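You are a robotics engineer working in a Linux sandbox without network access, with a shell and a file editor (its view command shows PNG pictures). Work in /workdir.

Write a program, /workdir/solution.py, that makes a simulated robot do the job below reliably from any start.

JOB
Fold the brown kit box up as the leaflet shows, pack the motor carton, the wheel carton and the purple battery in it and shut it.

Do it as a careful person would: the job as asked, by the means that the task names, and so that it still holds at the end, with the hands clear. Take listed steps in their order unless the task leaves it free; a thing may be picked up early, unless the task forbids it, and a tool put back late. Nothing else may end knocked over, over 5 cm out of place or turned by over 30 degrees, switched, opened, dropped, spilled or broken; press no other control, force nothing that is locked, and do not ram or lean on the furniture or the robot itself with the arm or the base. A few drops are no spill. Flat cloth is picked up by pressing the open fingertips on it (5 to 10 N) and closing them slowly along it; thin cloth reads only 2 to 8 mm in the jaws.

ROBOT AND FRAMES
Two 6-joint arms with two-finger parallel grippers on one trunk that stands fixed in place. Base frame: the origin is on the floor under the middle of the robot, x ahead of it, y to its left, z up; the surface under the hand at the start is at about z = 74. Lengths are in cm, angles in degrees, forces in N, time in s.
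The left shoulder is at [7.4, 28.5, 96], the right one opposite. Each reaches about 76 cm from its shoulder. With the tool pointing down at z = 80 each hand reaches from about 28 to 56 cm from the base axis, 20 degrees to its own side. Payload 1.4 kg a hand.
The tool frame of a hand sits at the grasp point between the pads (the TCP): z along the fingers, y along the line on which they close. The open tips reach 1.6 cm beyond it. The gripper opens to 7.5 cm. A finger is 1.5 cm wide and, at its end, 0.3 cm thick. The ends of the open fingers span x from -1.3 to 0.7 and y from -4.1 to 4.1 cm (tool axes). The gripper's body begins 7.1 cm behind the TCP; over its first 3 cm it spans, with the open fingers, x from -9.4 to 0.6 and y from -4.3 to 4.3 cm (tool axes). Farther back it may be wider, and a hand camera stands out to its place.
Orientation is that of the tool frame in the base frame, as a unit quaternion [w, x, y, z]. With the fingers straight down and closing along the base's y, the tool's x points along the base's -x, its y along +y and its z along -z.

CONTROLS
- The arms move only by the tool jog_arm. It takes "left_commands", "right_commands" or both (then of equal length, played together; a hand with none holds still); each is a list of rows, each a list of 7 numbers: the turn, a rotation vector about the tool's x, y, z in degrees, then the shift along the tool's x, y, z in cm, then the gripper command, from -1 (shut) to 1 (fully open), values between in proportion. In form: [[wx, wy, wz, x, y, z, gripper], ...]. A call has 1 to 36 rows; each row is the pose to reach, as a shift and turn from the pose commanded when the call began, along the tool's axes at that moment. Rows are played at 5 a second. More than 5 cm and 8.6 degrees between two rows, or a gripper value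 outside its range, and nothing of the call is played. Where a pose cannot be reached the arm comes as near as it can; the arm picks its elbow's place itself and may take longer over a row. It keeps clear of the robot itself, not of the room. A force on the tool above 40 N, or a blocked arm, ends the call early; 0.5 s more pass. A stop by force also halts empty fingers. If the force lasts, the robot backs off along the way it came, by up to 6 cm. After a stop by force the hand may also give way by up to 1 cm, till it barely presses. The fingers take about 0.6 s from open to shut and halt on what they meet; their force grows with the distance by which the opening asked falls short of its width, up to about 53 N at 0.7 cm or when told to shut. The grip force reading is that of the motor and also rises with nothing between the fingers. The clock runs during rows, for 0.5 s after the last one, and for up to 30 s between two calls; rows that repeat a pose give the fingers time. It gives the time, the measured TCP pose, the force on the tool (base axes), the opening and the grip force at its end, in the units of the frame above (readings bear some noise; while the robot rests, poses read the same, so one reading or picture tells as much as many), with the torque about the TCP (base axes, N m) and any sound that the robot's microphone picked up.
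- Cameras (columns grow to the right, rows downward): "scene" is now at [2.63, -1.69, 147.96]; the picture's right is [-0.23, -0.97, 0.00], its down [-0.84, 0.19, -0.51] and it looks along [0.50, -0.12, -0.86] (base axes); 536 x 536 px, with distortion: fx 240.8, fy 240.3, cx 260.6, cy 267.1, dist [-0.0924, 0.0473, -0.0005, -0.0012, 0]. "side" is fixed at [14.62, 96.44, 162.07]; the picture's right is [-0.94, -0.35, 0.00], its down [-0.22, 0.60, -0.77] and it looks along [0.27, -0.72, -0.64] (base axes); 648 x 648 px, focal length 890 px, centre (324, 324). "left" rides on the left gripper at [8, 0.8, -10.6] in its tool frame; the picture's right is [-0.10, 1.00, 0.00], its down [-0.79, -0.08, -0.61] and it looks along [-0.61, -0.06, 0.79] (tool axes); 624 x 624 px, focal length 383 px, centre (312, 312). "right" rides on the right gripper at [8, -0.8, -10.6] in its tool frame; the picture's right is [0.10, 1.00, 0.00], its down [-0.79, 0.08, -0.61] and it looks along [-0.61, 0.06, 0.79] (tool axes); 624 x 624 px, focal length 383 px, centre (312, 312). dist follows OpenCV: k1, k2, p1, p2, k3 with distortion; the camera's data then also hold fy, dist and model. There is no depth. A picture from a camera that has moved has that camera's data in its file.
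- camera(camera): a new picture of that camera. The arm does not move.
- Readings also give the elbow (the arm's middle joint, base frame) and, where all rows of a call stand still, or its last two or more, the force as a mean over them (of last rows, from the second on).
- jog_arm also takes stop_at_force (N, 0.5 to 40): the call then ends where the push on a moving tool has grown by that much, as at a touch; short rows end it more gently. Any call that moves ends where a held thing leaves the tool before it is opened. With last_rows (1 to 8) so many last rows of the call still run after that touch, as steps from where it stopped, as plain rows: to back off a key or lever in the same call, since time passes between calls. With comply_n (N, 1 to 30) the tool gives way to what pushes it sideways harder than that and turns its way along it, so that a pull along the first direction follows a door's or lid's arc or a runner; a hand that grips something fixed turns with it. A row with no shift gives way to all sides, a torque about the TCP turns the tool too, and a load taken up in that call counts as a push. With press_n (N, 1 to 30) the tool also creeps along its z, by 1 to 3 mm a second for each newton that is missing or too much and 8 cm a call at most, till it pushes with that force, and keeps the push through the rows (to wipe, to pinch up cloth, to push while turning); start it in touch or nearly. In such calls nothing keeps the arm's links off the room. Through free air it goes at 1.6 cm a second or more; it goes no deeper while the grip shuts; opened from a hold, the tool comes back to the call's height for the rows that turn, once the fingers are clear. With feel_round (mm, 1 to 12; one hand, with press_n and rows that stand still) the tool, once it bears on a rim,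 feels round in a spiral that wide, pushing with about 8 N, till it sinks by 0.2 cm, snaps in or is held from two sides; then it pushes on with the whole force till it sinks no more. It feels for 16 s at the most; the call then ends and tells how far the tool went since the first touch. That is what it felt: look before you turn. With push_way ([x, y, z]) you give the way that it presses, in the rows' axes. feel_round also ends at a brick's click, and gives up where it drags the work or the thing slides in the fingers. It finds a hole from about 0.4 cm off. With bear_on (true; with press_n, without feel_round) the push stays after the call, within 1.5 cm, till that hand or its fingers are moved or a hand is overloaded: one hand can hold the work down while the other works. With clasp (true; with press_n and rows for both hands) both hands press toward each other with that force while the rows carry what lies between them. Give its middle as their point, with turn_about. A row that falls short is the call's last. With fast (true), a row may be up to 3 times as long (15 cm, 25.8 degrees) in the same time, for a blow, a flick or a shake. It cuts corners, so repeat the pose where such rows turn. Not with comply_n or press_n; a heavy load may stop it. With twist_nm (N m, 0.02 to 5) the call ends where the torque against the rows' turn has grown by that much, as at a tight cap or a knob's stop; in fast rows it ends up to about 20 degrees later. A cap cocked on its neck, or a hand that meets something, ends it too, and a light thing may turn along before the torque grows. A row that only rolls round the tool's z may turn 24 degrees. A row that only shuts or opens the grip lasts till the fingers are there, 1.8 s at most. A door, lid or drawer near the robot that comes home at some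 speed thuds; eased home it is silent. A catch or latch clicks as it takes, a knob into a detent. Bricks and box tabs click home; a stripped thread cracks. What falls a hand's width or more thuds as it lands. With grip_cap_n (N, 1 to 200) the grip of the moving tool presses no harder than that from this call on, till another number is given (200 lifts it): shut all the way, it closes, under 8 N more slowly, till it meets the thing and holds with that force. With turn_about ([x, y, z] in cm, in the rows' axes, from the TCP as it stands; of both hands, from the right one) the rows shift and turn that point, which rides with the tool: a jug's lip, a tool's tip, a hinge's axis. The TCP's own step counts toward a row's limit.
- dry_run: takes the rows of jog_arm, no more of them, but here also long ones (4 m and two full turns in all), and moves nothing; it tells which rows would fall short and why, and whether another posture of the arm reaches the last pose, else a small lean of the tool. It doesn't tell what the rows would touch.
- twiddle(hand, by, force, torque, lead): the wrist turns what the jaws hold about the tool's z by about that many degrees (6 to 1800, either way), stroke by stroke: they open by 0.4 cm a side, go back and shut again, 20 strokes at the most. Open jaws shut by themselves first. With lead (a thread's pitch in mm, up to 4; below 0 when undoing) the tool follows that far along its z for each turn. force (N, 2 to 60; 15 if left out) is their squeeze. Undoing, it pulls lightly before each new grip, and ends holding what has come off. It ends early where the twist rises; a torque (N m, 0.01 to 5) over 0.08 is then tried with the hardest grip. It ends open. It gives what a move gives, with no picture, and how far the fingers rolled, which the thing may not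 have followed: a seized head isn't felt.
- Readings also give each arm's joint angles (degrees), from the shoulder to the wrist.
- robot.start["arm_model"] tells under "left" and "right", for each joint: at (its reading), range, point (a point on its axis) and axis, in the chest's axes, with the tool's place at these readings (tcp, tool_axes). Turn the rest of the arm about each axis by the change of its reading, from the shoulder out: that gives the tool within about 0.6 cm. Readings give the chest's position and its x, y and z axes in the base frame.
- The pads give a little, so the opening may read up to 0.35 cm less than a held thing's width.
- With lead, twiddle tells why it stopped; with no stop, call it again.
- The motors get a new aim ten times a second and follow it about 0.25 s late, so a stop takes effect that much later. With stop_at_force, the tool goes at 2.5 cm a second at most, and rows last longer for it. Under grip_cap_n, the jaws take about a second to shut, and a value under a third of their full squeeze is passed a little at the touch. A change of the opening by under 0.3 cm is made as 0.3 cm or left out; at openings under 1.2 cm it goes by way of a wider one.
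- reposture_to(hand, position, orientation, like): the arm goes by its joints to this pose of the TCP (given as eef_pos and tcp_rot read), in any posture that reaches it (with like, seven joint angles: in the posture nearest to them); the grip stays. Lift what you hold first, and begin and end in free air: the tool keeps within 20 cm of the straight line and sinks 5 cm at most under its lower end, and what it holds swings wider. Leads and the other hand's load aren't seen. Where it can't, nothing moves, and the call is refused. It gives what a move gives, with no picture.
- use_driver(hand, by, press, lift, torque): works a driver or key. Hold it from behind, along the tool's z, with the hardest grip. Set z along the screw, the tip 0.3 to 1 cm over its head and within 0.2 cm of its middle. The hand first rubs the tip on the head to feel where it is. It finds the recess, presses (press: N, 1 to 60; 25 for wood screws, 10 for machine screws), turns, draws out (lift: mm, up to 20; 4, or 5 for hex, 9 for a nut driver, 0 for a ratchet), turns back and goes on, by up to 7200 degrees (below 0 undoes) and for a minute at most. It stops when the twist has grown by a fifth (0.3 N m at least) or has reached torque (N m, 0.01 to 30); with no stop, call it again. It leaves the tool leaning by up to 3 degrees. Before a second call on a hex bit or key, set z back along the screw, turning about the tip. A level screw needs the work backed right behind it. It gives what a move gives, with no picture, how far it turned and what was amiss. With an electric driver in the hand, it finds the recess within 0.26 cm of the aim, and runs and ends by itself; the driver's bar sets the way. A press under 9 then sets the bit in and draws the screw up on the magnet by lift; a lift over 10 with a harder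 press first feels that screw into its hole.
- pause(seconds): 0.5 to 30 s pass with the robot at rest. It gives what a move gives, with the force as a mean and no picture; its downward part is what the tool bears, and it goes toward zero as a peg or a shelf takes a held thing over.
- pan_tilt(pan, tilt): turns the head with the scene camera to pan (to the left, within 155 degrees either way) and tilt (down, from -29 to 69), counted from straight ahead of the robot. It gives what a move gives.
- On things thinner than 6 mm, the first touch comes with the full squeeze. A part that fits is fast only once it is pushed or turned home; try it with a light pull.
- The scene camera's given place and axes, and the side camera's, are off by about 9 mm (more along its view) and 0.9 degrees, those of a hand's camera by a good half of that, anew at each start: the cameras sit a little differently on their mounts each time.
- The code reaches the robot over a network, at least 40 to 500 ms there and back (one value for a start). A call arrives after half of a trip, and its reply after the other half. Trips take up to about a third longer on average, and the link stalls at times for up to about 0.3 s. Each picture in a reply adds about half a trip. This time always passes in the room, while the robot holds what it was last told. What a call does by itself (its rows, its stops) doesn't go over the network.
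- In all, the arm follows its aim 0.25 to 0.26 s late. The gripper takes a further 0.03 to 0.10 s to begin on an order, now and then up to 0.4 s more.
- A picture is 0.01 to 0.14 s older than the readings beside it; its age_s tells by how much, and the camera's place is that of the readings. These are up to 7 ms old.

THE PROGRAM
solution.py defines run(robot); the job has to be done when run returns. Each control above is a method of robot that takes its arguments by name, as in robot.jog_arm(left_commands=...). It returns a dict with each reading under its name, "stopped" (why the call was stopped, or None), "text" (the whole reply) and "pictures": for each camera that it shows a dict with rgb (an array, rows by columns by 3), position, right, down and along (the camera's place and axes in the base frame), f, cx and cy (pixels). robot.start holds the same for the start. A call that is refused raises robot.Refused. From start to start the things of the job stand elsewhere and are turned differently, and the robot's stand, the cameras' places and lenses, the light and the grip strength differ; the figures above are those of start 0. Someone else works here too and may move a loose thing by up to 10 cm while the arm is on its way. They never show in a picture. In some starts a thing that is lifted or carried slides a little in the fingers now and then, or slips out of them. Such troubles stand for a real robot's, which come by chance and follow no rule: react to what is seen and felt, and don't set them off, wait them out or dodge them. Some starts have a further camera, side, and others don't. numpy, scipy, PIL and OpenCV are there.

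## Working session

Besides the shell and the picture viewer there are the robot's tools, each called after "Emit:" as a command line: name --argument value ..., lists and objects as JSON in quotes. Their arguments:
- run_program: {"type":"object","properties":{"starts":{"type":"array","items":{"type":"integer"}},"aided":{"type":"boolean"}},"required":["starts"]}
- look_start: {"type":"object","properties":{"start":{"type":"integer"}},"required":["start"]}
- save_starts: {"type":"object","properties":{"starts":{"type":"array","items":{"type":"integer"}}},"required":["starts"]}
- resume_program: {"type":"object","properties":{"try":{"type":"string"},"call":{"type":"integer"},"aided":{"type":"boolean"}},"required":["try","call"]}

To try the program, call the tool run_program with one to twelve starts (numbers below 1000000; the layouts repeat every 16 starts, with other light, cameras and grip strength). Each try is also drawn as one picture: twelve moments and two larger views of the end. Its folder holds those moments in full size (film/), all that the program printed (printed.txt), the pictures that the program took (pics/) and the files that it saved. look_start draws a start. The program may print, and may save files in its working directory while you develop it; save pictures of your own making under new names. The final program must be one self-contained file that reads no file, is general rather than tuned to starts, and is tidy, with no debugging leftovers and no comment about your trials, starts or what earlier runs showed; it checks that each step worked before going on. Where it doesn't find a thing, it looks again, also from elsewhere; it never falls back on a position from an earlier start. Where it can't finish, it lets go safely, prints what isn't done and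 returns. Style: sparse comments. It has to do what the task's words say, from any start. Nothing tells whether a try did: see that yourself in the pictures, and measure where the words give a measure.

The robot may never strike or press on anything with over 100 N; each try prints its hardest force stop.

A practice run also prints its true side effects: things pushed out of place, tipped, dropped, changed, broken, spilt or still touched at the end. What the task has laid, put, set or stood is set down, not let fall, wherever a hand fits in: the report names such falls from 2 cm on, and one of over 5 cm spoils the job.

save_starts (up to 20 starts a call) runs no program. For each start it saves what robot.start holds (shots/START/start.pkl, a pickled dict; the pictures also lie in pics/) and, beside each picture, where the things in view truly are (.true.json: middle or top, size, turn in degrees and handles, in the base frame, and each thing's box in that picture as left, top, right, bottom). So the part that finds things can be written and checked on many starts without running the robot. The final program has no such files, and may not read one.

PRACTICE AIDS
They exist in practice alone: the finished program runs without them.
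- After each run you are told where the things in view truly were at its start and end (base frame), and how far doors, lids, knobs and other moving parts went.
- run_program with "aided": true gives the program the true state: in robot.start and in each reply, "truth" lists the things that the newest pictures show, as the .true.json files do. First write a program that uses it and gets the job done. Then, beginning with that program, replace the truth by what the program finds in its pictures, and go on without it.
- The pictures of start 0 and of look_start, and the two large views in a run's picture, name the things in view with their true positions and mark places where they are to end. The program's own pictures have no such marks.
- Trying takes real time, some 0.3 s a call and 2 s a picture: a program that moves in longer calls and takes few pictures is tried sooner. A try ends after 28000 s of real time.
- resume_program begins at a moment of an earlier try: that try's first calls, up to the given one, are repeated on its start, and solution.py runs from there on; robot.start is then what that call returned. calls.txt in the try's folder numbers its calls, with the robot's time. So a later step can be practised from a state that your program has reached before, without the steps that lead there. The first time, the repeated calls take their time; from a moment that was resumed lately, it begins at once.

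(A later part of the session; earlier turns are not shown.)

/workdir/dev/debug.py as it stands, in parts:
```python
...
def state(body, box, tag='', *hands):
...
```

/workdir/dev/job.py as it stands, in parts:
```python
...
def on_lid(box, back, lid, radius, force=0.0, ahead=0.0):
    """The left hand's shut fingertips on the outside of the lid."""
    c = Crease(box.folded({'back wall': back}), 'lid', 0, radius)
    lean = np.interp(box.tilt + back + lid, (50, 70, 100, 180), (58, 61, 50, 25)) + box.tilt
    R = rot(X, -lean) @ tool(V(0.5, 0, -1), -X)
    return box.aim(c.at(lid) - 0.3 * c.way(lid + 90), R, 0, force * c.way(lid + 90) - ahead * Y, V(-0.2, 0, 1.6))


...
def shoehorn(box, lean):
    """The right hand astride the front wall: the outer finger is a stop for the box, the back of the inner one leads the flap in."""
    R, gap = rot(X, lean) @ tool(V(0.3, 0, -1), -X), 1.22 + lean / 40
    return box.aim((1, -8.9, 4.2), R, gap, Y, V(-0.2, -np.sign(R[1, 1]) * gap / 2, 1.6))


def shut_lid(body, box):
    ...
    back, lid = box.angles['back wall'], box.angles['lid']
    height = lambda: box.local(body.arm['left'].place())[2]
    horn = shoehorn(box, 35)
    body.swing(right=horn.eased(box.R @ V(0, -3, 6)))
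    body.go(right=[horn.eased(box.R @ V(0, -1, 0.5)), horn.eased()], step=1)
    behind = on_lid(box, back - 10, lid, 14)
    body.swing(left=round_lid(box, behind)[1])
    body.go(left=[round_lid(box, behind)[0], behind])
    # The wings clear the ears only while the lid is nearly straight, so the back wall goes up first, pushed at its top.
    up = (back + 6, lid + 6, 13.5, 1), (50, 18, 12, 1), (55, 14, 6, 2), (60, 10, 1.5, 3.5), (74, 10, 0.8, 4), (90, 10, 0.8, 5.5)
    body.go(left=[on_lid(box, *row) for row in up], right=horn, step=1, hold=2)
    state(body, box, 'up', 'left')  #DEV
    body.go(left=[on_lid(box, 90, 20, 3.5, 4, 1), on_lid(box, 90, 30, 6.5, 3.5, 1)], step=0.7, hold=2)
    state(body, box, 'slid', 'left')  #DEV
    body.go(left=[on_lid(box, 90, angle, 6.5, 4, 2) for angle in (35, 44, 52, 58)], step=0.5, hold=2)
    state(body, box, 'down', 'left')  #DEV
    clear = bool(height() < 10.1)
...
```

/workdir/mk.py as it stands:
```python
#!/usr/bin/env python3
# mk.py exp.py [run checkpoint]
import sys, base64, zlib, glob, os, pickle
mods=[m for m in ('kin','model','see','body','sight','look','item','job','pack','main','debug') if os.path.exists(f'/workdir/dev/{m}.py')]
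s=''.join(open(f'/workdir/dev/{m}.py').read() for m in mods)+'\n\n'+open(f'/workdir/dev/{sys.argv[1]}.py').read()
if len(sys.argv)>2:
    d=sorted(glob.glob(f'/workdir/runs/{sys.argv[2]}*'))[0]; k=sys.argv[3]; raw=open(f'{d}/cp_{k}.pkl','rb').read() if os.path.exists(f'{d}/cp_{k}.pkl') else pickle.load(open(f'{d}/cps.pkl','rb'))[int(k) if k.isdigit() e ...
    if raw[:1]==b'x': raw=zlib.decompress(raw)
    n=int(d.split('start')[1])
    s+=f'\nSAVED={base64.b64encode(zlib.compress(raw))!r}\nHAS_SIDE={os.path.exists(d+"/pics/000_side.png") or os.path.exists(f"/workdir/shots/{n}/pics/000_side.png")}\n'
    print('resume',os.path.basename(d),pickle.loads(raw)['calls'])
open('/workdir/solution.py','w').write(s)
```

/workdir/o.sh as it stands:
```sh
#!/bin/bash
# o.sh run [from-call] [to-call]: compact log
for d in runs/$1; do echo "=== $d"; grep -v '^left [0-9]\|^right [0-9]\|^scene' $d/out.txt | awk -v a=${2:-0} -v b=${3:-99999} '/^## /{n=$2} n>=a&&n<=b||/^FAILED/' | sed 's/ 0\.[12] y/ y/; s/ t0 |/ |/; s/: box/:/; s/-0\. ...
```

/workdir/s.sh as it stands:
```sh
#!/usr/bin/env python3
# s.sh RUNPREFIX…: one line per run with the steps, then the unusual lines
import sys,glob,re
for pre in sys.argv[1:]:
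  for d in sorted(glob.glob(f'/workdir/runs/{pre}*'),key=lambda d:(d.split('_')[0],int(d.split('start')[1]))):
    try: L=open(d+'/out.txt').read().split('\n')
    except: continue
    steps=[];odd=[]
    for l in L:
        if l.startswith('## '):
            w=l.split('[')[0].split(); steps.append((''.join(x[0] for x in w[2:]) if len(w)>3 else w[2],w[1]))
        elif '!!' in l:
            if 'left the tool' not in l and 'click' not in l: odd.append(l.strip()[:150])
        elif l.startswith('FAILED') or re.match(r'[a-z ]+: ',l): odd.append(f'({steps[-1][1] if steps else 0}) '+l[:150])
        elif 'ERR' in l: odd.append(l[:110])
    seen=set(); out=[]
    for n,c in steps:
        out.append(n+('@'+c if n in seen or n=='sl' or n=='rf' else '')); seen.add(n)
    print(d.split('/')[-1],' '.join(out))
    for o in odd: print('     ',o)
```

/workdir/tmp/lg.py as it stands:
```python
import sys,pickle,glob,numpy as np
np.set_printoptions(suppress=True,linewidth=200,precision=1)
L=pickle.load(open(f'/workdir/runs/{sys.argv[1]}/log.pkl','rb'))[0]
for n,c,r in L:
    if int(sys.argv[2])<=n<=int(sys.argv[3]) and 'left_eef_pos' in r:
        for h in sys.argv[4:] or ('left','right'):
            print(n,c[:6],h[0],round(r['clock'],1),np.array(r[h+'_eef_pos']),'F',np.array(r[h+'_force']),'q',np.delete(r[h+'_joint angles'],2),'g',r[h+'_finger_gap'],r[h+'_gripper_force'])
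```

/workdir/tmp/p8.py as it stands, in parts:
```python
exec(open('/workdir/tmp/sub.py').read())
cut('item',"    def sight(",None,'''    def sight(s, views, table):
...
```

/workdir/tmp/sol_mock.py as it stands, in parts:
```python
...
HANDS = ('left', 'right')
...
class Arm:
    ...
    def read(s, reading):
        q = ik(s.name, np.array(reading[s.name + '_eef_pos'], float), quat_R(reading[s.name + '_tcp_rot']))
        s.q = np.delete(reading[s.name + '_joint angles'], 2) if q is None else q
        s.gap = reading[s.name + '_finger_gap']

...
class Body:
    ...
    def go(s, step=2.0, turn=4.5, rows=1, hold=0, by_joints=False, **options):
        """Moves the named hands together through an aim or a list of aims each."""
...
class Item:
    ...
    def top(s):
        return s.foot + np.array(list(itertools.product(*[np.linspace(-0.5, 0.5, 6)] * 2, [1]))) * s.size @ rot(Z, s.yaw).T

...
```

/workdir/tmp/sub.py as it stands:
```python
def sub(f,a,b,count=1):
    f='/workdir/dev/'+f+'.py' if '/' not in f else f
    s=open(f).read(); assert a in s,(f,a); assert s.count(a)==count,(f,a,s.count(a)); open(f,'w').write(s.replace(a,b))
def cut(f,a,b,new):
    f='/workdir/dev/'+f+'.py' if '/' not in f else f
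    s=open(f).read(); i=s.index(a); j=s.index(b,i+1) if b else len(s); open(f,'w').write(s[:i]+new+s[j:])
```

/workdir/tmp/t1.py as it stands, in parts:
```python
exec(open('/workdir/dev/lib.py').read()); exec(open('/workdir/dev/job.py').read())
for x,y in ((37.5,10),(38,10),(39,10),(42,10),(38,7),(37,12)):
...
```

```bash
cd /workdir && cat dev/model.py | head -60; cat dev/coll.py
```

```text
# The kit box in its own frame: u across, v towards the lid, w up, from the middle of the floor's underside.
CARD = 0.3


def _panels():
    both = lambda half: half + [(-u, v) for u, v in half[::-1]]
    P = {
        'floor': (None, None, both([(9.15, -8.65), (9.15, 8.62)])),
        'front wall': ('floor', (0, -8.65, 0, -1), both([(9.22, -13.45), (9.22, -8.65)])),
        'wall top': ('front wall', (0, -13.45, 0, -1), both([(8.85, -14.15), (8.85, -13.45)])),
        'inner wall': ('wall top', (0, -14.15, 0, -1), both([(3.2, -18.6), (3.4, -19.0), (6.6, -19.0), (6.8, -18.6), (8.6, -18.6), (8.8, -14.15)])),
        'back wall': ('floor', (0, 8.62, 0, 1), both([(9.15, 8.62), (9.15, 13.5)])),
        'lid': ('back wall', (0, 13.5, 0, 1), both([(8.7, 13.5), (8.7, 29.75)])),
        'lid flap': ('lid', (0, 29.75, 0, 1), both([(8.2, 29.75), (7.0, 33.7)])),
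    }
    for name, s in (('left', -1), ('right', 1)):
        m = lambda pts: [(s * u, v) for u, v in pts][::s]
        P[name + ' side'] = ('floor', (s * 9.15, 0, s, 0), m([(9.15, -8.3), (13.95, -8.3), (13.95, 8.33), (9.15, 8.33)]))
        P[name + ' front ear'] = (name + ' side', (0, -8.3, 0, -1), m([(9.4, -14.2), (12.7, -14.2), (13.7, -12.3), (13.7, -8.3), (9.4, -8.3)]))
        P[name + ' back ear'] = (name + ' side', (0, 8.33, 0, 1), m([(9.4, 8.33), (13.7, 8.33), (13.7, 12.0), (12.7, 13.8), (9.4, 13.8)]))
        P[name + ' lid wing'] = ('lid', (s * 8.7, 0, s, 0), m([(8.7, 14.1), (9.8, 14.5), (11.4, 16.15), (12.65, 18.4), (12.65, 27.5), (8.7, 29.0)]))
    return {n: (p, h, np.array(q, float)) for n, (p, h, q) in P.items()}


PANELS = _panels()
NAMES = list(PANELS)
SLOTS = [np.array([(s * 3.15, -8.25), (s * 3.15, -7.72), (s * 6.85, -7.72), (s * 6.85, -8.25)][::s]) for s in (-1, 1)]


def frames(angles):
    """For each panel the turn and shift that take it from the flat blank to its place. Angles may be arrays."""
    F = {'floor': (np.eye(3), np.zeros(3))}
    for n, (parent, hinge, _) in PANELS.items():
        if parent:
            R, t = F[parent]
            u, v, du, dv = hinge
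            at, K = V(u, v, CARD / 2), np.array([[0, 0, -du], [0, 0, -dv], [du, dv, 0]])
            a = np.radians(angles.get(n, 0.0))[..., None, None]
            H = np.eye(3) + np.sin(a) * K + (1 - np.cos(a)) * (K @ K)
            F[n] = R @ H, t + (R @ (at - H @ at)[..., None])[..., 0]
    return F


def _sites(step=1.3):
    """Short pieces of the cut edges and creases: panel, middle, half length as a vector, and the child for a crease."""
    out = []
    for k, (n, (parent, hinge, poly)) in enumerate(PANELS.items()):
        for ring in [poly] + (SLOTS if n == 'floor' else []):
            for a, b in zip(ring, np.roll(ring, -1, 0)):
                length = np.linalg.norm(b - a)
                count = max(1, round(length / step))
                for i in range(count if length > 0.8 else 0):
                    mid = a + (b - a) * (i + 0.5) / count
                    on = [c for c, (p, h, _) in PANELS.items() if n in (c, p) and h and abs((mid - h[:2]) @ h[2:]) < 0.01]
                    if n not in on:
                        out.append((k, *mid, CARD / 2, *((b - a) / count / 2), 0, NAMES.index(on[0]) if on else -1))
    out = np.array(out)
    return out[:, 0].astype(int), out[:, 1:4], out[:, 4:7], out[:, 7].astype(int)

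import numpy as np
from kin import *
_S=[('t',(0,0,0.5),1.0,1),('t',(-1.5,0,-3),1.8,1),('t',(-6,0,-6),2,1),('t',(-1,0,-6),2,1),('t',(-4.4,0,-9),4.5,0),('t',(-4.4,0,-13),3.5,0),('t',(8,0,-11),3,0),('t',(3,0,-11),2,0),('t',(7,0,-14),2,0),
   ('4',(7.4,0,0),3.7,0),('4',(7.4,0,5.5),4.0,0),('4',(0,2,0),4.1,0),('4',(0,-2,0),4.1,0),('4',(3.5,0,4),3.7,0),('f',(-6,0,0),3,0),('f',(-12,0,0),3,0),('f',(-18,0,0),3,0),('f',(-24.5,0,-6),4.5,0)]
_S=[(k,c,r,sg*f) for k,c,r,f in _S for sg in ((1,-1) if f else (1,))]
RAD=np.array([s[2] for s in _S])
def balls(h,q,gap):
    p,R,(sh,el,j4,w,R4)=fk(h,q,True); R3=R4@rot(Y,-q[3])
    return np.array([p+R@(V(*c)+Y*f*gap/2) if k=='t' else j4+R4@V(*c) if k=='4' else j4+R3@V(*c) for k,c,_,f in _S])
def apart(ql,qr,gl,gr):
    a,b=balls('left',ql,gl),balls('right',qr,gr)
    return (np.linalg.norm(a[:,None]-b[None],axis=2)-RAD[:,None]-RAD[None]).min()
def plate(h,q,gap):
    a=balls(h,q,gap)[:-2]; d=np.maximum(np.maximum(a-(16,45,89.3),V(-20,-45,83)-a),0)
    return (np.linalg.norm(d,axis=1)-RAD[:-2]).min()
def floor(h,q,gap):
    return (balls(h,q,gap)[4:,2]-RAD[4:]).min()-74
def items(q,gap,centres):
    a=balls('right',q,gap); d=np.inf
    for c in centres:
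        d=min(d,(np.hypot(np.maximum(np.linalg.norm(a[:,:2]-c[:2],axis=1)-3,0),np.maximum(a[:,2]-77.4,0))-RAD).min())
    return d
```

```bash
cd /workdir && ls runs/132_start1 | head -20; f=$(ls runs/132_start1/*.py | head -1); sed -n '/^def shut_lid/,/^SPOTS/p' $f | head -50; grep -n 'shut lid' -A8 runs/128_start8/out.txt | sed 's/LBE.*| l/| l/; s/g 0.0.[0-9]*//' | cut -c1-200 | head -40
```

```text
calls.txt
cps.pkl
film
film.png
log.pkl
out.txt
pics
printed.txt
solution.py
def shut_lid(body, box):
    """Pushes the lid over from behind, by short moves so as to notice a jam. The shoehorn is steepened once the flap has met it."""
    back, lid = box.angles['back wall'], box.angles['lid']
    height = lambda: box.local(body.arm['left'].place())[2]
    horn = shoehorn(box, 35)
    body.swing(right=horn.eased(box.R @ V(0, -3, 6)))
    body.go(right=[horn.eased(box.R @ V(0, -1, 0.5)), horn.eased()], step=1)
    behind = on_lid(box, back - 10, lid, 14)
    body.swing(left=round_lid(box, behind)[1])
    body.go(left=[round_lid(box, behind)[0], behind])
    up = [on_lid(box, *row) for row in ((back + 8, lid + 6, 13.5, 1), (62, 24, 12, 1.5), (78, 26, 9, 2.5), (90, 28, 6.5, 3.5)) if row[0] > back]
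    body.go(left=up, right=horn, step=1.2, hold=2)
    state(body, box, 'up', *HANDS)  #DEV
    body.go(left=[on_lid(box, 90, a, 6.5, 4, 1.5) for a in (35, 44, 52, 58)], step=0.7, hold=2)
    state(body, box, 'down', *HANDS)  #DEV
    clear = bool(height() < 10.1)
    for lean, angle, force in ((35, 65, 4), (27, 72, 7), (19, 77, 10), (19, 81, 14), (13, 82, 19)) * clear:
        horn = shoehorn(box, lean)
        body.go(left=on_lid(box, 90, angle, 6.5, force, 1.5), right=horn, rows=3, hold=2)
        state(body, box, f'lean {lean} {force}', *HANDS)  #DEV
        if height() < 6.4:
            body.go(left=on_lid(box, 90, 90, 6.5, 12), right=horn.eased(-2.7 * horn.R[:, 2]), rows=6, hold=3)
            state(body, box, 'pressed', *HANDS)  #DEV
            leave(body, 10)
            box.angles.update({'back wall': 88, 'lid': 93, 'lid flap': 86})
            return
    body.go(left=[on_lid(box, *row) for row in ((90, 60, 6.5), (90, 28, 6.5), (70, 20, 9), (45, 10, 13))])
    body.go(left=list(round_lid(box, body.arm['left'].aim)), right=horn.eased(-8 * horn.R[:, 2]))
    box.angles.update({'back wall': 50, 'lid': 38 if clear else 22})
    raise Trouble('the lid jammed')


SPOTS = {'motor carton': (3.8, 0.8), 'wheel carton': (-3.4, 3.2), 'purple battery': (-3.4, -2.8)}
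155:## 524 shut lid
156-[530 1323s] down: box 2.6 -1.5 0.1 y-13 t0 | BW 65 LID 61 FLAP 70 | l 4.5,4.8,11.3 e 4.5,1.5,2.5 F 3,-13,-15  | r 1.8,-10.3,3.5 e 0.8,-1.4,-0.7 F -1,4,-1 g 2.1/1
157:shut lid: the lid jammed
158-[541 1341s] look q 1.54 at [37.2  8.4 -7.8] moved [ 2.  -0.  -7.9] BW 29 LID 16 FLAP 75 LBE 98 LLW 96 RBE 92 RLW 94
159-     sight motor carton 0.98 [40.9  8.2] 82  err [ 0.4 -0. ] 0 z [74.3, 77.3] t 0
160-     sight wheel carton 0.97 [33.9 11.8] -7  err [0.3 0. ] 1 z [74.3, 76.7] t 0
161-     sight purple battery 0.66 [33.1  6.4] 84  err [0.3 0.5] 1 z [74.3, 76.0] t 0
162-## 541 move box [35.  7.  0.]
163-[544 1356s] taken: box -0.4 0.1 0.1 y-0 t0 | BW 26 FLAP 70 LBE 96 RBE 92 | r 1.1,-8.4,1.1 e 0.1,-0.1,-0.1 F -0,0,-3 g 0.8/58
164-[554 1370s] look q 1.61 at [35.1  7.5 -0.1] moved [ 0.1  0.5 -0.1] BW 28 LID 15 FLAP 76(TRUE 70) LBE 99 LLW 94 RBE 92 RLW 93
165-     sight motor carton 0.98 [39.   7.7] 91  err [ 0.6 -0.2] 2 z [74.3, 77.3] t 0
--
168:## 554 shut lid
169-[560 1398s] down: box 2.7 -1.5 0.1 y-13 t0 | BW 64 LID 61 FLAP 70 | l 4.6,4.8,11.3 e 4.6,1.5,2.5 F 1,-12,-12  | r 2.1,-10.3,3.8 e 1.1,-1.4,-0.4 F -1,5,-2 g 2.1/2
170:shut lid: the lid jammed
171-[571 1416s] look q 1.58 at [37.   7.5 -7.9] moved [ 2.   0.  -7.8] BW 30 LID 16 FLAP 76(TRUE 70) LBE 98 LLW 94 RBE 91 RLW 93
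172-     sight motor carton 0.98 [40.7  7.2] 83  err [ 0.3 -0.2] 2 z [74.3, 77.3] t 0
173-     sight wheel carton 0.97 [33.7 10.9] -7  err [ 0.2 -0. ] 1 z [74.3, 76.7] t 0
174-     sight purple battery 0.66 [33.   5.4] 78  err [0.4 0.3] -5 z [74.3, 76.0] t 0
175-## 571 move box [35.  7.  0.]
176-[574 1431s] taken: box -0.5 0.1 0.1 y-0 t0 | IW 100 BW 27 FLAP 70 LBE 96 RBE 92 | r 1.2,-8.4,1.3 e 0.2,-0.1,0.1 F -0,0,-3 g 0.8/58
177-[584 1445s] look q 1.63 at [35.3  7.6 -0.9] moved [ 0.3  0.6 -0.9] BW 28 LID 15 FLAP 76(TRUE 70) LBE 99 LLW 92 RBE 93 RLW 92
178-     sight motor carton 0.98 [39.2  7.7] 89  err [ 0.5 -0.2] 1 z [74.3, 77.3] t 0
--
181:## 584 shut lid
182-[590 1473s] down: box 2.5 -1.5 0.1 y-13 t0 | BW 64 LID 62 FLAP 70 | l 4.6,5.0,11.2 e 4.6,1.6,2.4 F 1,-12,-12  | r 1.9,-10.2,3.8 e 0.9,-1.3,-0.4 F -1,5,-1 g 2.2/1
183:shut lid: the lid jammed
184-[601 1491s] look q 1.57 at [37.2  7.4 -9. ] moved [ 1.9 -0.1 -8.1] BW 28 LID 19 FLAP 75 LBE 98 LLW 93 RBE 92 RLW 92
185-     sight motor carton 0.98 [41.   7.1] 81  err [ 0.4 -0.1] 1 z [74.3, 77.3] t 0
186-     sight wheel carton 0.97 [34. 11.] -7  err [0.3 0.1] 2 z [74.3, 76.7] t 0
187-     sight purple battery 0.65 [33.2  5.4] 79  err [0.5 0.4] -3 z [74.3, 76.0] t 0
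188-## 601 move box [35.  7.  0.]
189-[604 1506s] taken: box -0.4 0.1 0.1 y0 t0 | IW 100 BW 27 FLAP 70 LBE 96 RBE 92 | r 1.1,-8.3,1.2 e 0.1,-0.0,0.0 F -0,0,-3 g 0.8/58
190-[614 1520s] look q 1.60 at [35.5  7.4 -0.7] moved [ 0.5  0.4 -0.7] BW 28 LID 16 FLAP 76(TRUE 70) LBE 99 LLW 91 RBE 92 RLW 89
191-     sight motor carton 0.99 [39.5  7.5] 89  err [ 0.6 -0.1] 1 z [74.3, 77.3] t 0
--
215:## 668 shut lid
216-[674 1712s] down: box 2.9 -1.3 0.1 y-13 t0 | WT 80 IW 100 BW 67 LID 60 FLAP 70 | l 4.7,4.8,11.3 e 4.7,1.4,2.4 F 1,-11,-11  | r 2.5,-10.1,3.9 e 1.5,-1.2,-0.3 F -1,4,-1 g 2.1/2
217:shut lid: the lid jammed
218-[685 1730s] look q 1.57 at [37.6  8.4 -8.4] moved [ 2.   0.1 -7.8] BW 31 LID 14 FLAP 75 LBE 98 LLW 90 RBE 92 RLW 98
```

```bash
cd /workdir && cat > tmp/ed.py <<'EOF'
exec(open('tmp/sub.py').read())
cut('dev/job.py', "    # The wings clear the ears only", "        state(body, box, f'lean", """    if lid < 11 and box.tries['shut lid'] < 2:
        up = (back + 8, lid + 6, 13.5, 1), (62, 24, 12, 1.5), (78, 26, 9, 2.5), (90, 28, 6.5, 3.5)
    else:
        # A soft crease would fold first and set the wings on the ears, so the back wall is pushed up at its top.
        up = (back + 6, lid + 6, 13.5, 1), (50, 18, 12, 1), (55, 14, 6, 2), (60, 10, 1.5, 3.5), (74, 10, 0.8, 4), (90, 10, 0.8, 5.5), (90, 20, 3.5, 3), (90, 28, 7, 2.5)
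    body.go(left=[on_lid(box, *row) for row in up], right=horn, step=1.2, hold=2)
    state(body, box, 'up', *HANDS)  #DEV
    body.go(left=[on_lid(box, 90, angle, 6.5, 4, 1.5) for angle in (35, 44, 52, 58)], step=0.7, hold=2)
    state(body, box, 'down', *HANDS)  #DEV
    clear = bool(height() < 10.1)
    for lean, angle, force, ahead in ((35, 65, 4, 1.5), (27, 72, 7, 1.5), (19, 77, 10, 1.5), (19, 78, 11, -2), (16, 79, 13, -4.5)) * clear:
        horn = shoehorn(box, lean)
        body.go(left=on_lid(box, 90, angle, 6.5, force, ahead), right=horn, rows=3, hold=2)
""")
EOF
python3 tmp/ed.py && ./mk.py e63 128_start8 524
```

```text
resume 128_start8 524
```

Emit:
resume_program --try "128_start8" --call 524 --aided true

```text
start 8: the program ran to its end; ended at 1334 s after 13 calls; force stops 0; side effects: none; picture: runs/136_start8/film.png
truly, at the start (base frame, cm): brown kit box middle [34.3, 9.9, 74.1], turned 4.0 degrees; motor carton middle [51.2, -14.2, 75.9], turned -49.0 degrees; brown kit box inside top [34.3, 10.0, 74.3], turned 4.0 degrees; wheel carton middle [45.4, -18.9, 75.6], turned -49.0 degrees; purple battery middle [39.5, -23.6, 75.2], turned -54.0 degrees; brown kit box front wall middle [35.0, -1.2, 74.1], turned to -0.0 degrees (shut 90.0, open 0.0); brown kit box left side middle [22.7, 9.1, 74.1], turned to 0.0 degrees (shut 90.0, open 0.0); brown kit box back wall middle [33.6, 20.9, 74.1], turned to -0.0 degrees (shut 90.0, open 0.0); brown kit box wall top middle [35.2, -3.9, 74.1], turned to -0.0 degrees (shut 90.0, open 0.0); brown kit box right side middle [45.8, 10.6, 74.1], turned to 0.0 degrees (shut 90.0, open 0.0); brown kit box left front ear middle [23.5, -2.1, 74.1], turned to -0.0 degrees (shut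 90.0, open 0.0); brown kit box inner wall middle [35.3, -6.6, 74.1], turned to 0.0 degrees (shut 90.0, open 0.0); brown kit box left back ear middle [22.0, 20.1, 74.1], turned to 0.0 degrees (shut 90.0, open 0.0); brown kit box right front ear middle [46.5, -0.6, 74.1], turned to -0.0 degrees (shut 90.0, open 0.0); brown kit box right back ear middle [45.1, 21.6, 74.1], turned to 0.0 degrees (shut 90.0, open 0.0); blue parts tray middle [45.4, -18.9, 74.6], turned -51.0 degrees
truly, at the end (base frame, cm): brown kit box middle [37.1, 8.4, 74.1], turned 0.0 degrees; motor carton middle [40.9, 8.9, 75.8], turned 90.0 degrees; brown kit box inside top [37.1, 8.6, 74.3], turned 0.0 degrees; wheel carton middle [33.6, 11.4, 75.5], turned 1.0 degrees; purple battery middle [33.6, 5.4, 75.1], turned 91.0 degrees; brown kit box lid middle [37.1, 9.1, 78.9], turned to 92.9 degrees (shut 90.0, open 0.0); brown kit box wall top middle [37.1, 0.1, 79.0], turned to 81.1 degrees (shut 90.0, open 0.0); brown kit box back wall middle [37.1, 17.2, 76.6], turned to 87.4 degrees (shut 90.0, open 0.0); brown kit box left lid wing middle [28.6, 8.8, 77.0], turned to 94.4 degrees (shut 90.0, open 0.0); brown kit box lid flap middle [37.1, 0.9, 76.9], turned to 86.8 degrees (shut 90.0, open 0.0); brown kit box left back ear middle [30.7, 16.7, 76.6], turned to 90.1 degrees (shut 90.0, open 0.0); brown kit box inner wall middle [37.1, 0.4, 76.7], turned to 98.0 degrees (shut 90.0, open 0.0); brown kit box front wall middle [37.1, -0.3, 76.6], turned to 89.5 degrees (shut 90.0, open 0.0); brown kit box left side middle [28.0, 8.4, 76.6], turned to 89.6 degrees (shut 90.0, open 0.0); brown kit box right lid wing middle [45.7, 8.8, 77.0], turned to 94.2 degrees (shut 90.0, open 0.0); brown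 kit box right back ear middle [43.6, 16.7, 76.6], turned to 89.9 degrees (shut 90.0, open 0.0)
truly, parts that move: brown kit box front wall turns from 90 (shut) to 0 (open) degrees: -0 at the start, -0 to 89.5 on the way, 89.5 at the end; brown kit box left side turns from 90 (shut) to 0 (open) degrees: 0 at the start, 0 to 89.6 on the way, 89.6 at the end; brown kit box back wall turns from 90 (shut) to 0 (open) degrees: -0 at the start, -0 to 90.6 on the way, 87.4 at the end; brown kit box wall top turns from 90 (shut) to 0 (open) degrees: -0 at the start, -0 to 81.1 on the way, 81.1 at the end; brown kit box right side turns from 90 (shut) to 0 (open) degrees: 0 at the start, 0 to 88.9 on the way, 88.9 at the end; brown kit box left front ear turns from 90 (shut) to 0 (open) degrees: -0 at the start, -0 to 89.6 on the way, 89.6 at the end; brown kit box inner wall turns from 90 (shut) to 0 (open) degrees: 0 at the start, 0 to 98 on the way, 98 at the end; brown kit box left back ear turns from 90 (shut) to 0 (open) degrees: 0 at the start, 0 to 90.7 on the way, 90.1 at the end
```

```bash
cd /workdir && cat runs/136_start8/out.txt | sed 's/LBE.*| l/| l/; s/g 0.0.[0-9]*//'| cut -c1-200
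```

```text
[529 1317s] up: box -0.1 0.1 0.1 y-0 t0 | BW 84 LID 41 FLAP 70 | l -0.4,5.5,11.3 e -0.4,-0.2,-0.2 F 0,-2,-2  | r 1.3,-8.9,4.1 e 0.3,-0.0,-0.1 F -1,0,2 g 2.1/0
[530 1320s] down: box -0.2 0.1 0.1 y1 t0 | BW 90 LID 60 FLAP 71 | l -0.9,2.5,9.1 e -0.9,-0.9,0.2 F 2,-4,-7  | r 1.3,-9.0,4.0 e 0.3,-0.1,-0.2 F -1,-0,3 g 2.0/0
[531 1322s] lean 35 4: box -0.0 -0.0 0.1 y1 t0 | BW 91 LID 61 FLAP 71 | l -0.7,2.2,8.9 e -0.7,-0.8,0.7 F 4,-7,-13  | r 1.4,-9.4,3.5 e 0.4,-0.5,-0.7 F -1,0,3 g 2.0/0
[532 1323s] lean 27 7: box 0.4 -0.6 0.1 y-0 t0 | BW 88 LID 73 FLAP 94 | l -0.2,1.6,7.9 e -0.2,-0.9,0.4 F 2,-4,-9  | r 1.0,-9.8,3.4 e 0.0,-0.9,-0.8 F -1,1,3 g 2.0/0
[533 1325s] lean 19 10: box 0.4 -0.6 0.1 y-0 t0 | BW 86 LID 83 FLAP 102 | l -0.3,1.6,6.9 e -0.3,-0.8,-0.1 F -0,-1,-8  | r 0.6,-9.7,3.4 e -0.4,-0.8,-0.8 F -1,1,4 g 1.7/0
[534 1326s] lean 19 11: box 0.2 -0.2 0.1 y-0 t0 | BW 87 LID 87 FLAP 99 | l -0.5,2.1,6.3 e -0.5,-0.3,-0.5 F -0,1,-8  | r 0.5,-9.5,3.5 e -0.5,-0.6,-0.7 F -0,1,4 g 1.7/0
[535 1329s] drawn: box 0.1 -0.1 0.1 y-0 t0 | BW 87 LID 89 FLAP 89 | l -0.7,2.4,5.9 e -0.7,0.1,-0.7 F -0,0,-3  | r 0.3,-10.1,7.3 e 0.3,-0.1,-0.1 F -1,0,1 g 1.8/0
[536 1331s] pressed: box -0.0 0.1 0.1 y-0 t0 | BW 88 LID 94 FLAP 86 | l -0.7,2.2,5.3 e -0.7,0.1,-0.2 F 4,-4,-21  | r 0.3,-10.1,7.3 e 0.3,-0.1,-0.1 F -1,-0,1 g 1.8/0
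peak MB 99 cpu 2
```

```bash
cd /workdir && ./mk.py e63 132_start1 440
```

```text
resume 132_start1 440
```

Emit:
resume_program --try "132_start1" --call 440 --aided true

```text
start 1: the program ran to its end; ended at 1417 s after 12 calls; force stops 0; side effects: none; picture: runs/137_start1/film.png
truly, at the start (base frame, cm): brown kit box middle [49.5, 17.7, 74.1], turned 6.0 degrees; motor carton middle [58.7, -11.8, 75.9], turned -66.0 degrees; brown kit box inside top [49.5, 17.9, 74.3], turned 6.0 degrees; wheel carton middle [51.8, -14.6, 75.6], turned -66.0 degrees; purple battery middle [44.9, -17.4, 75.2], turned -71.0 degrees; brown kit box left side middle [38.0, 16.6, 74.1], turned to 0.0 degrees (shut 90.0, open 0.0); brown kit box left front ear middle [39.1, 5.4, 74.1], turned to -0.0 degrees (shut 90.0, open 0.0); brown kit box left back ear middle [37.0, 27.5, 74.1], turned to 0.0 degrees (shut 90.0, open 0.0); brown kit box front wall middle [50.6, 6.7, 74.1], turned to -0.0 degrees (shut 90.0, open 0.0); brown kit box back wall middle [48.5, 28.7, 74.1], turned to -0.0 degrees (shut 90.0, open 0.0); brown kit box wall top middle [50.9, 3.9, 74.1], turned to -0.0 degrees (shut 90.0, open 0.0); blue parts tray middle [51.8, -14.6, 74.6], turned -68.0 degrees; brown kit box inner wall middle [51.2, 1.3, 74.1], turned to 0.0 degrees (shut 90.0, open 0.0); brown kit box left lid wing middle [36.9, 38.5, 74.1], turned to 0.0 degrees (shut 90.0, open 0.0); brown kit box right side middle [61.1, 18.8, 74.1], turned to 0.0 degrees (shut 90.0, open 0.0); brown kit box lid middle [47.4, 39.2, 74.1], turned to 0.0 degrees (shut 90.0, open 0.0)
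truly, at the end (base frame, cm): brown kit box middle [40.3, 10.8, 74.1], turned 0.0 degrees; motor carton middle [44.4, 11.3, 75.8], turned 90.0 degrees; brown kit box inside top [40.3, 10.9, 74.3], turned 0.0 degrees; wheel carton middle [36.7, 13.9, 75.5], turned 0.0 degrees; purple battery middle [36.6, 7.7, 75.1], turned -91.0 degrees; brown kit box lid middle [40.3, 11.5, 78.9], turned to 93.1 degrees (shut 90.0, open 0.0); brown kit box wall top middle [40.3, 2.4, 79.0], turned to 81.5 degrees (shut 90.0, open 0.0); brown kit box back wall middle [40.2, 19.5, 76.6], turned to 87.5 degrees (shut 90.0, open 0.0); brown kit box lid flap middle [40.3, 3.2, 76.8], turned to 86.6 degrees (shut 90.0, open 0.0); brown kit box left lid wing middle [31.7, 11.2, 77.0], turned to 95.8 degrees (shut 90.0, open 0.0); brown kit box inner wall middle [40.3, 2.8, 76.7], turned to 97.5 degrees (shut 90.0, open 0.0); brown kit box front wall middle [40.3, 2.1, 76.6], turned to 89.5 degrees (shut 90.0, open 0.0); brown kit box left back ear middle [33.8, 19.1, 76.6], turned to 90.0 degrees (shut 90.0, open 0.0); brown kit box left side middle [31.1, 10.7, 76.6], turned to 89.6 degrees (shut 90.0, open 0.0); brown kit box right lid wing middle [48.8, 11.2, 77.0], turned to 95.6 degrees (shut 90.0, open 0.0); brown kit box right back ear middle [46.7, 19.1, 76.6], turned to 90.0 degrees (shut 90.0, open 0.0)
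truly, parts that move: brown kit box left side turns from 90 (shut) to 0 (open) degrees: 0 at the start, 0 to 89.6 on the way, 89.6 at the end; brown kit box left front ear turns from 90 (shut) to 0 (open) degrees: -0 at the start, -0 to 89.6 on the way, 89.6 at the end; brown kit box left back ear turns from 90 (shut) to 0 (open) degrees: 0 at the start, 0 to 92 on the way, 90 at the end; brown kit box front wall turns from 90 (shut) to 0 (open) degrees: -0 at the start, -0 to 89.5 on the way, 89.5 at the end; brown kit box back wall turns from 90 (shut) to 0 (open) degrees: -0 at the start, -0 to 90.6 on the way, 87.5 at the end; brown kit box wall top turns from 90 (shut) to 0 (open) degrees: -0 at the start, -0 to 81.5 on the way, 81.5 at the end; brown kit box inner wall turns from 90 (shut) to 0 (open) degrees: 0 at the start, 0 to 97.8 on the way, 97.5 at the end; brown kit box left lid wing turns from 90 (shut) to 0 (open) degrees: 0 at the start, 0 to 96.1 on the way, 95.8 at the end
```

```bash
cd /workdir && cat runs/137_start1/out.txt | sed 's/LBE.*| l/| l/; s/g 0.0.[0-9]*//'| cut -c1-200; ./s.sh 132_start24 132_start10 132_start13; grep -h 'out of reach' runs/1[23]*/out.txt | cut -c1-200 | head -20
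```

```text
[445 1402s] up: box 0.0 -0.1 0.1 y0 t0 | BW 91 LID 32 FLAP 72 | l -0.9,5.0,11.5 e -0.9,-1.0,0.5 F 1,-1,-2  | r 1.0,-8.9,4.1 e -0.0,-0.0,-0.1 F 0,1,0 g 2.1/0
[446 1405s] down: box 0.0 -0.1 0.1 y1 t0 | BW 91 LID 60 FLAP 72 | l -0.7,2.4,8.9 e -0.7,-0.9,0.1 F 1,-2,-4  | r 1.0,-9.0,3.8 e -0.0,-0.1,-0.4 F -0,1,1 g 2.0/0
[447 1407s] lean 35 4: box 0.2 -0.2 0.1 y1 t0 | BW 91 LID 62 FLAP 73 | l -0.5,2.1,8.8 e -0.5,-0.8,0.6 F 3,-4,-9  | r 1.2,-9.5,3.3 e 0.2,-0.6,-0.9 F -1,1,3 g 2.0/0
[448 1408s] lean 27 7: box 0.4 -0.4 0.1 y1 t0 | BW 91 LID 70 FLAP 95 | l -0.2,1.6,7.9 e -0.2,-0.9,0.4 F 1,-3,-9  | r 1.1,-9.7,3.3 e 0.1,-0.8,-0.9 F -2,0,3 g 2.0/0
[449 1410s] lean 19 10: box 0.4 -0.4 0.1 y1 t0 | BW 87 LID 87 FLAP 100 | l -0.4,1.7,6.2 e -0.4,-0.7,-0.7 F -2,0,-4  | r 0.8,-9.6,3.4 e -0.2,-0.7,-0.8 F -1,1,2 g 1.7/0
[450 1412s] drawn: box 0.3 -0.4 0.1 y0 t0 | BW 87 LID 89 FLAP 90 | l -0.6,1.8,6.0 e -0.6,-0.5,-0.6 F -1,2,-1  | r 0.6,-10.1,7.2 e 0.6,-0.1,-0.2 F -1,-0,1 g 1.8/0
[451 1414s] pressed: box 0.1 -0.2 0.1 y0 t0 | BW 89 LID 93 FLAP 87 | l -0.6,1.9,5.3 e -0.6,-0.2,-0.2 F 1,-1,-15  | r 0.6,-10.1,7.2 e 0.6,-0.1,-0.2 F -1,0,0 g 1.8/0
peak MB 98 cpu 2
132_start24 drag drag@45 sfs drag@72 sfs@83 drag@97 rsr bsr tow sns rsl bsl tow@207 ffel tow@243 ffer tow@279 ffer@295 sf rf@338
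      !! 34 right hand out of reach, approached as far as the arm can: row 11 (row 11: the arm would meet the robot's body; short by 0.4 cm and 1.0 degrees)
      (32) drag: a move fell short
      !! 35 right hand out of reach, approached as far as the arm can: row 3 (row 3: the arm would meet the robot's body; short by 2.0 cm and 0.0 degrees)
      !! 61 left hand out of reach, approached as far as the arm can: row 15 (row 15: the arm would meet the other arm; short by 0.7 cm and 0.0 degrees)
      (56) start far side: a move fell short
      !! 86 left hand out of reach, approached as far as the arm can: row 18 (row 18: the arm would meet the other arm; short by 0.4 cm and 0.0 degrees)
      (83) start far side: a move fell short
      !! 268 stopped in row 3 (right hand): the force on the tool passed its limit at 40 N (the readings are from after the stop); the commanded pose is now
      (259) fold front ear right: stopped in row 3 (right hand): the force on the tool passed its limit at 40 N (the readings are from after the stop); the comman
132_start10 sfs rsr
132_start13 sfs drag
   !! 92 right hand out of reach, approached as far as the arm can: row 7 (row 7: the arm would meet the other arm; short by 0.3 cm and 0.0 degrees)
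   !! 93 left hand out of reach, approached as far as the arm can: row 3 (row 3: the arm would meet the other arm; short by 1.0 cm and 0.0 degrees)
   !! 93 right hand out of reach, approached as far as the arm can: row 3 (row 3: the arm would meet the other arm; short by 1.9 cm and 0.0 degrees)
   !! 82 right hand out of reach, approached as far as the arm can: row 2 (row 2: the arm would meet the robot's body; short by 0.4 cm and 1.0 degrees)
   !! 83 right hand out of reach, approached as far as the arm can: row 3 (row 3: the arm would meet the robot's body; short by 1.9 cm and 0.0 degrees)
   !! 101 right hand out of reach, approached as far as the arm can: row 2 (row 2: the arm would meet the robot's body; short by 1.1 cm and 2.0 degrees)
   !! 102 right hand out of reach, approached as far as the arm can: row 3 (row 3: the arm would meet the robot's body; short by 1.7 cm and 0.0 degrees)
   !! 180 left hand out of reach, approached as far as the arm can: row 8 (row 8: the arm would meet the other arm; short by 0.7 cm and 0.0 degrees)
   !! 181 right hand out of reach, approached as far as the arm can: row 4 (row 4: joint 4 at its end (1 is at the shoulder); short by 0.8 cm and 0.0 degrees)
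   !! 209 left hand out of reach, approached as far as the arm can: row 6 (row 6: the arm would meet the other arm; short by 0.3 cm and 0.0 degrees)
   !! 210 right hand out of reach, approached as far as the arm can: row 4 (row 4: joint 4 at its end (1 is at the shoulder); short by 2.1 cm and 0.0 degrees)
   !! 236 left hand out of reach, approached as far as the arm can: row 8 (row 8: the arm would meet the other arm; short by 1.0 cm and 0.0 degrees)
   !! 237 right hand out of reach, approached as far as the arm can: row 4 (row 4: joint 4 at its end (1 is at the shoulder); short by 2.3 cm and 0.0 degrees)
   !! 369 left hand out of reach, approached as far as the arm can: row 10 (row 10: the arm would meet the robot's body; short by 1.1 cm and 6.0 degrees)
   !! 385 left hand out of reach, approached as far as the arm can: row 13 (row 13: the arm would meet the robot's body; short by 0.5 cm and 3.0 degrees)
   !! 386 left hand out of reach, approached as far as the arm can: row 5 (row 5: joint 4 at its end (1 is at the shoulder); short by 1.6 cm and 0.0 degrees)
   !! 400 left hand out of reach, approached as far as the arm can: row 14 (row 14: the arm would meet the robot's body; short by 0.6 cm and 6.0 degrees)
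   !! 401 left hand out of reach, approached as far as the arm can: row 5 (row 5: joint 4 at its end (1 is at the shoulder); short by 1.8 cm and 0.0 degrees)
   !! 46 left hand out of reach, approached as far as the arm can: row 18 (row 18: the arm would meet the other arm; short by 0.5 cm and 0.0 degrees)
   !! 34 right hand out of reach, approached as far as the arm can: row 11 (row 11: the arm would meet the robot's body; short by 0.4 cm and 1.0 degrees)
```

```bash
cd /workdir && grep -h '!! \(34\|61\|86\|268\) ' runs/132_start24/out.txt; N=40 W=220 ./o.sh 132_start24 0 110; python3 tmp/lg.py 132_start24 59 62 left
```

```text
   !! 34 right hand out of reach, approached as far as the arm can: row 11 (row 11: the arm would meet the robot's body; short by 0.4 cm and 1.0 degrees)
   !! 61 left hand out of reach, approached as far as the arm can: row 15 (row 15: the arm would meet the other arm; short by 0.7 cm and 0.0 degrees)
   !! 86 left hand out of reach, approached as far as the arm can: row 18 (row 18: the arm would meet the other arm; short by 0.4 cm and 0.0 degrees)
   !! 268 stopped in row 3 (right hand): the force on the tool passed its limit at 40 N (the readings are from after the stop); the commanded pose is now the measured one
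=== runs/132_start24
left missed
edge 22.0 end -48.0 foot [200.  200.  200.   51.5  51.   50.5  50.   49.5  64.  200. ] [array([-0.7,  0.1,  0.8,  3.4, -0.6, -3. ]), array([ 1.2,  0.2,  0.4,  2.5,  2.6, -0.4])]
gauge [-1.77  0.08 -0.02]
## 32 drag [32.  12.5  0. ]
   !! 34 right hand out of reach: row 11 (row 11: the arm would meet the robot's body; short by 0.4 cm and 1.0 degrees)
drag: a move fell short
   !! 35 right hand out of reach: row 3 (row 3: the arm would meet the robot's body; short by 2.0 cm and 0 degrees)
[45 116s] look q 1.37 at [32.8  9.8  3.9] moved [ 0.2 -0.2 -0. ] 
## 45 drag [32.  12.5  0. ]
[47 131s] dragged: 0.2 0.1 y1 |  | l -3.8,24.6,0.3 e 0.1,0.1,0 F 0,-1,-9 g 0/41 | r -3.9,-5.3,0.4 e 0.3,0.2,0.1 F -0,1,-8 g 0/44
[56 143s] look q 1.36 at [32.5 12.5  1.2] moved [ 0.5 -0.   1.2] WT -6(TRUE -0)
## 56 start far side
[58 154s] landed: -0.3 0.1 y-0 |  | l 14.2,11.2,-0.1 e -0.1,-0.1,-0.1 F -0,0,-2 g 5.0/0
[59 159s] ear: -0.3 0.1 y-0 | RBE 18 | l 12.7,10.0,3.5 e -0.5,-0.2,-0.5 F 1,0,0 g 5.0/0
[60 162s] again: -0.3 0.2 y-0 | RBE 18 | l 13.9,11.2,-0.1 e -0.4,-0,-0.1 F 0,-0,-3 g 5.0/0
   !! 61 left hand out of reach: row 15 (row 15: the arm would meet the other arm; short by 0.7 cm and 0 degrees)
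start far side: a move fell short
[72 184s] look q 1.41 at [33.7  9.4 10.9] moved [ 1.3 -3.1  9.7] WT -7(TRUE 0) RBE 17
## 72 drag [32.  12.5  0. ]
[74 218s] dragged: 0.5 0.3 y4 |  | l -3.9,24.5,0.4 e -0.3,-0,0.1 F 0,-0,-8 g 0/45 | r -3.8,-5.4,0.4 e 0.7,0,0.1 F -1,1,-8 g 0/44
[83 231s] look q 1.36 at [32.8 12.6  3.9] moved [0.8 0.1 3.9] WT -9(TRUE 0) RS 6 RBE 18
## 83 start far side
[85 244s] landed: -0.3 0.2 y0 | RS 5 RBE 11 | l 14.0,11.3,-0.1 e -0.3,0.1,-0.1 F -0,-0,-2 g 5.0/0
   !! 86 left hand out of reach: row 18 (row 18: the arm would meet the other arm; short by 0.4 cm and 0 degrees)
start far side: a move fell short
[97 292s] look q 1.41 at [33.8  8.3  5.6] moved [ 0.9 -4.3  1.8] WT -10(TRUE 0) RS 17 RBE 33
## 97 drag [32.  12.5  0. ]
[99 310s] dragged: 0.5 0.2 y1 |  | l -3.7,25.0,0.4 e 0.2,0.3,0.1 F 0,-1,-9 g 0/45 | r -3.9,-5.2,0.4 e 0.5,0.2,0.1 F -1,0,-8 g 0/41
[108 324s] look q 1.39 at [32.8 12.5  1.3] moved [0.8 0.  1.3] WT -10(TRUE 0) RS 17 RBE 33
## 108 raise side right
[111 342s] sweep: -0.3 0.3 y-0 | RS 83 RBE 35 | l 9.8,2.4,4.2 e 1.0,-0.1,0.6 F -0,-0,-1 g 2.4/0
[121 356s] look q 1.38 at [32.7 12.8  1.5] moved [-0.1  0.2  0.2] WT -11(TRUE 0) IW 7(TRUE 0) RS 48 RBE 34Traceback (most recent call last):
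  File "/workdir/tmp/lg.py", line 3, in <module>
    L=pickle.load(open(f'/workdir/runs/{sys.argv[1]}/log.pkl','rb'))[0]
                  ~~~~^^^^^^^^^^^^^^^^^^^^^^^^^^^^^^^^^^^^^^^^^^^^^
FileNotFoundError: [Errno 2] No such file or directory: '/workdir/runs/132_start24/log.pkl'
```

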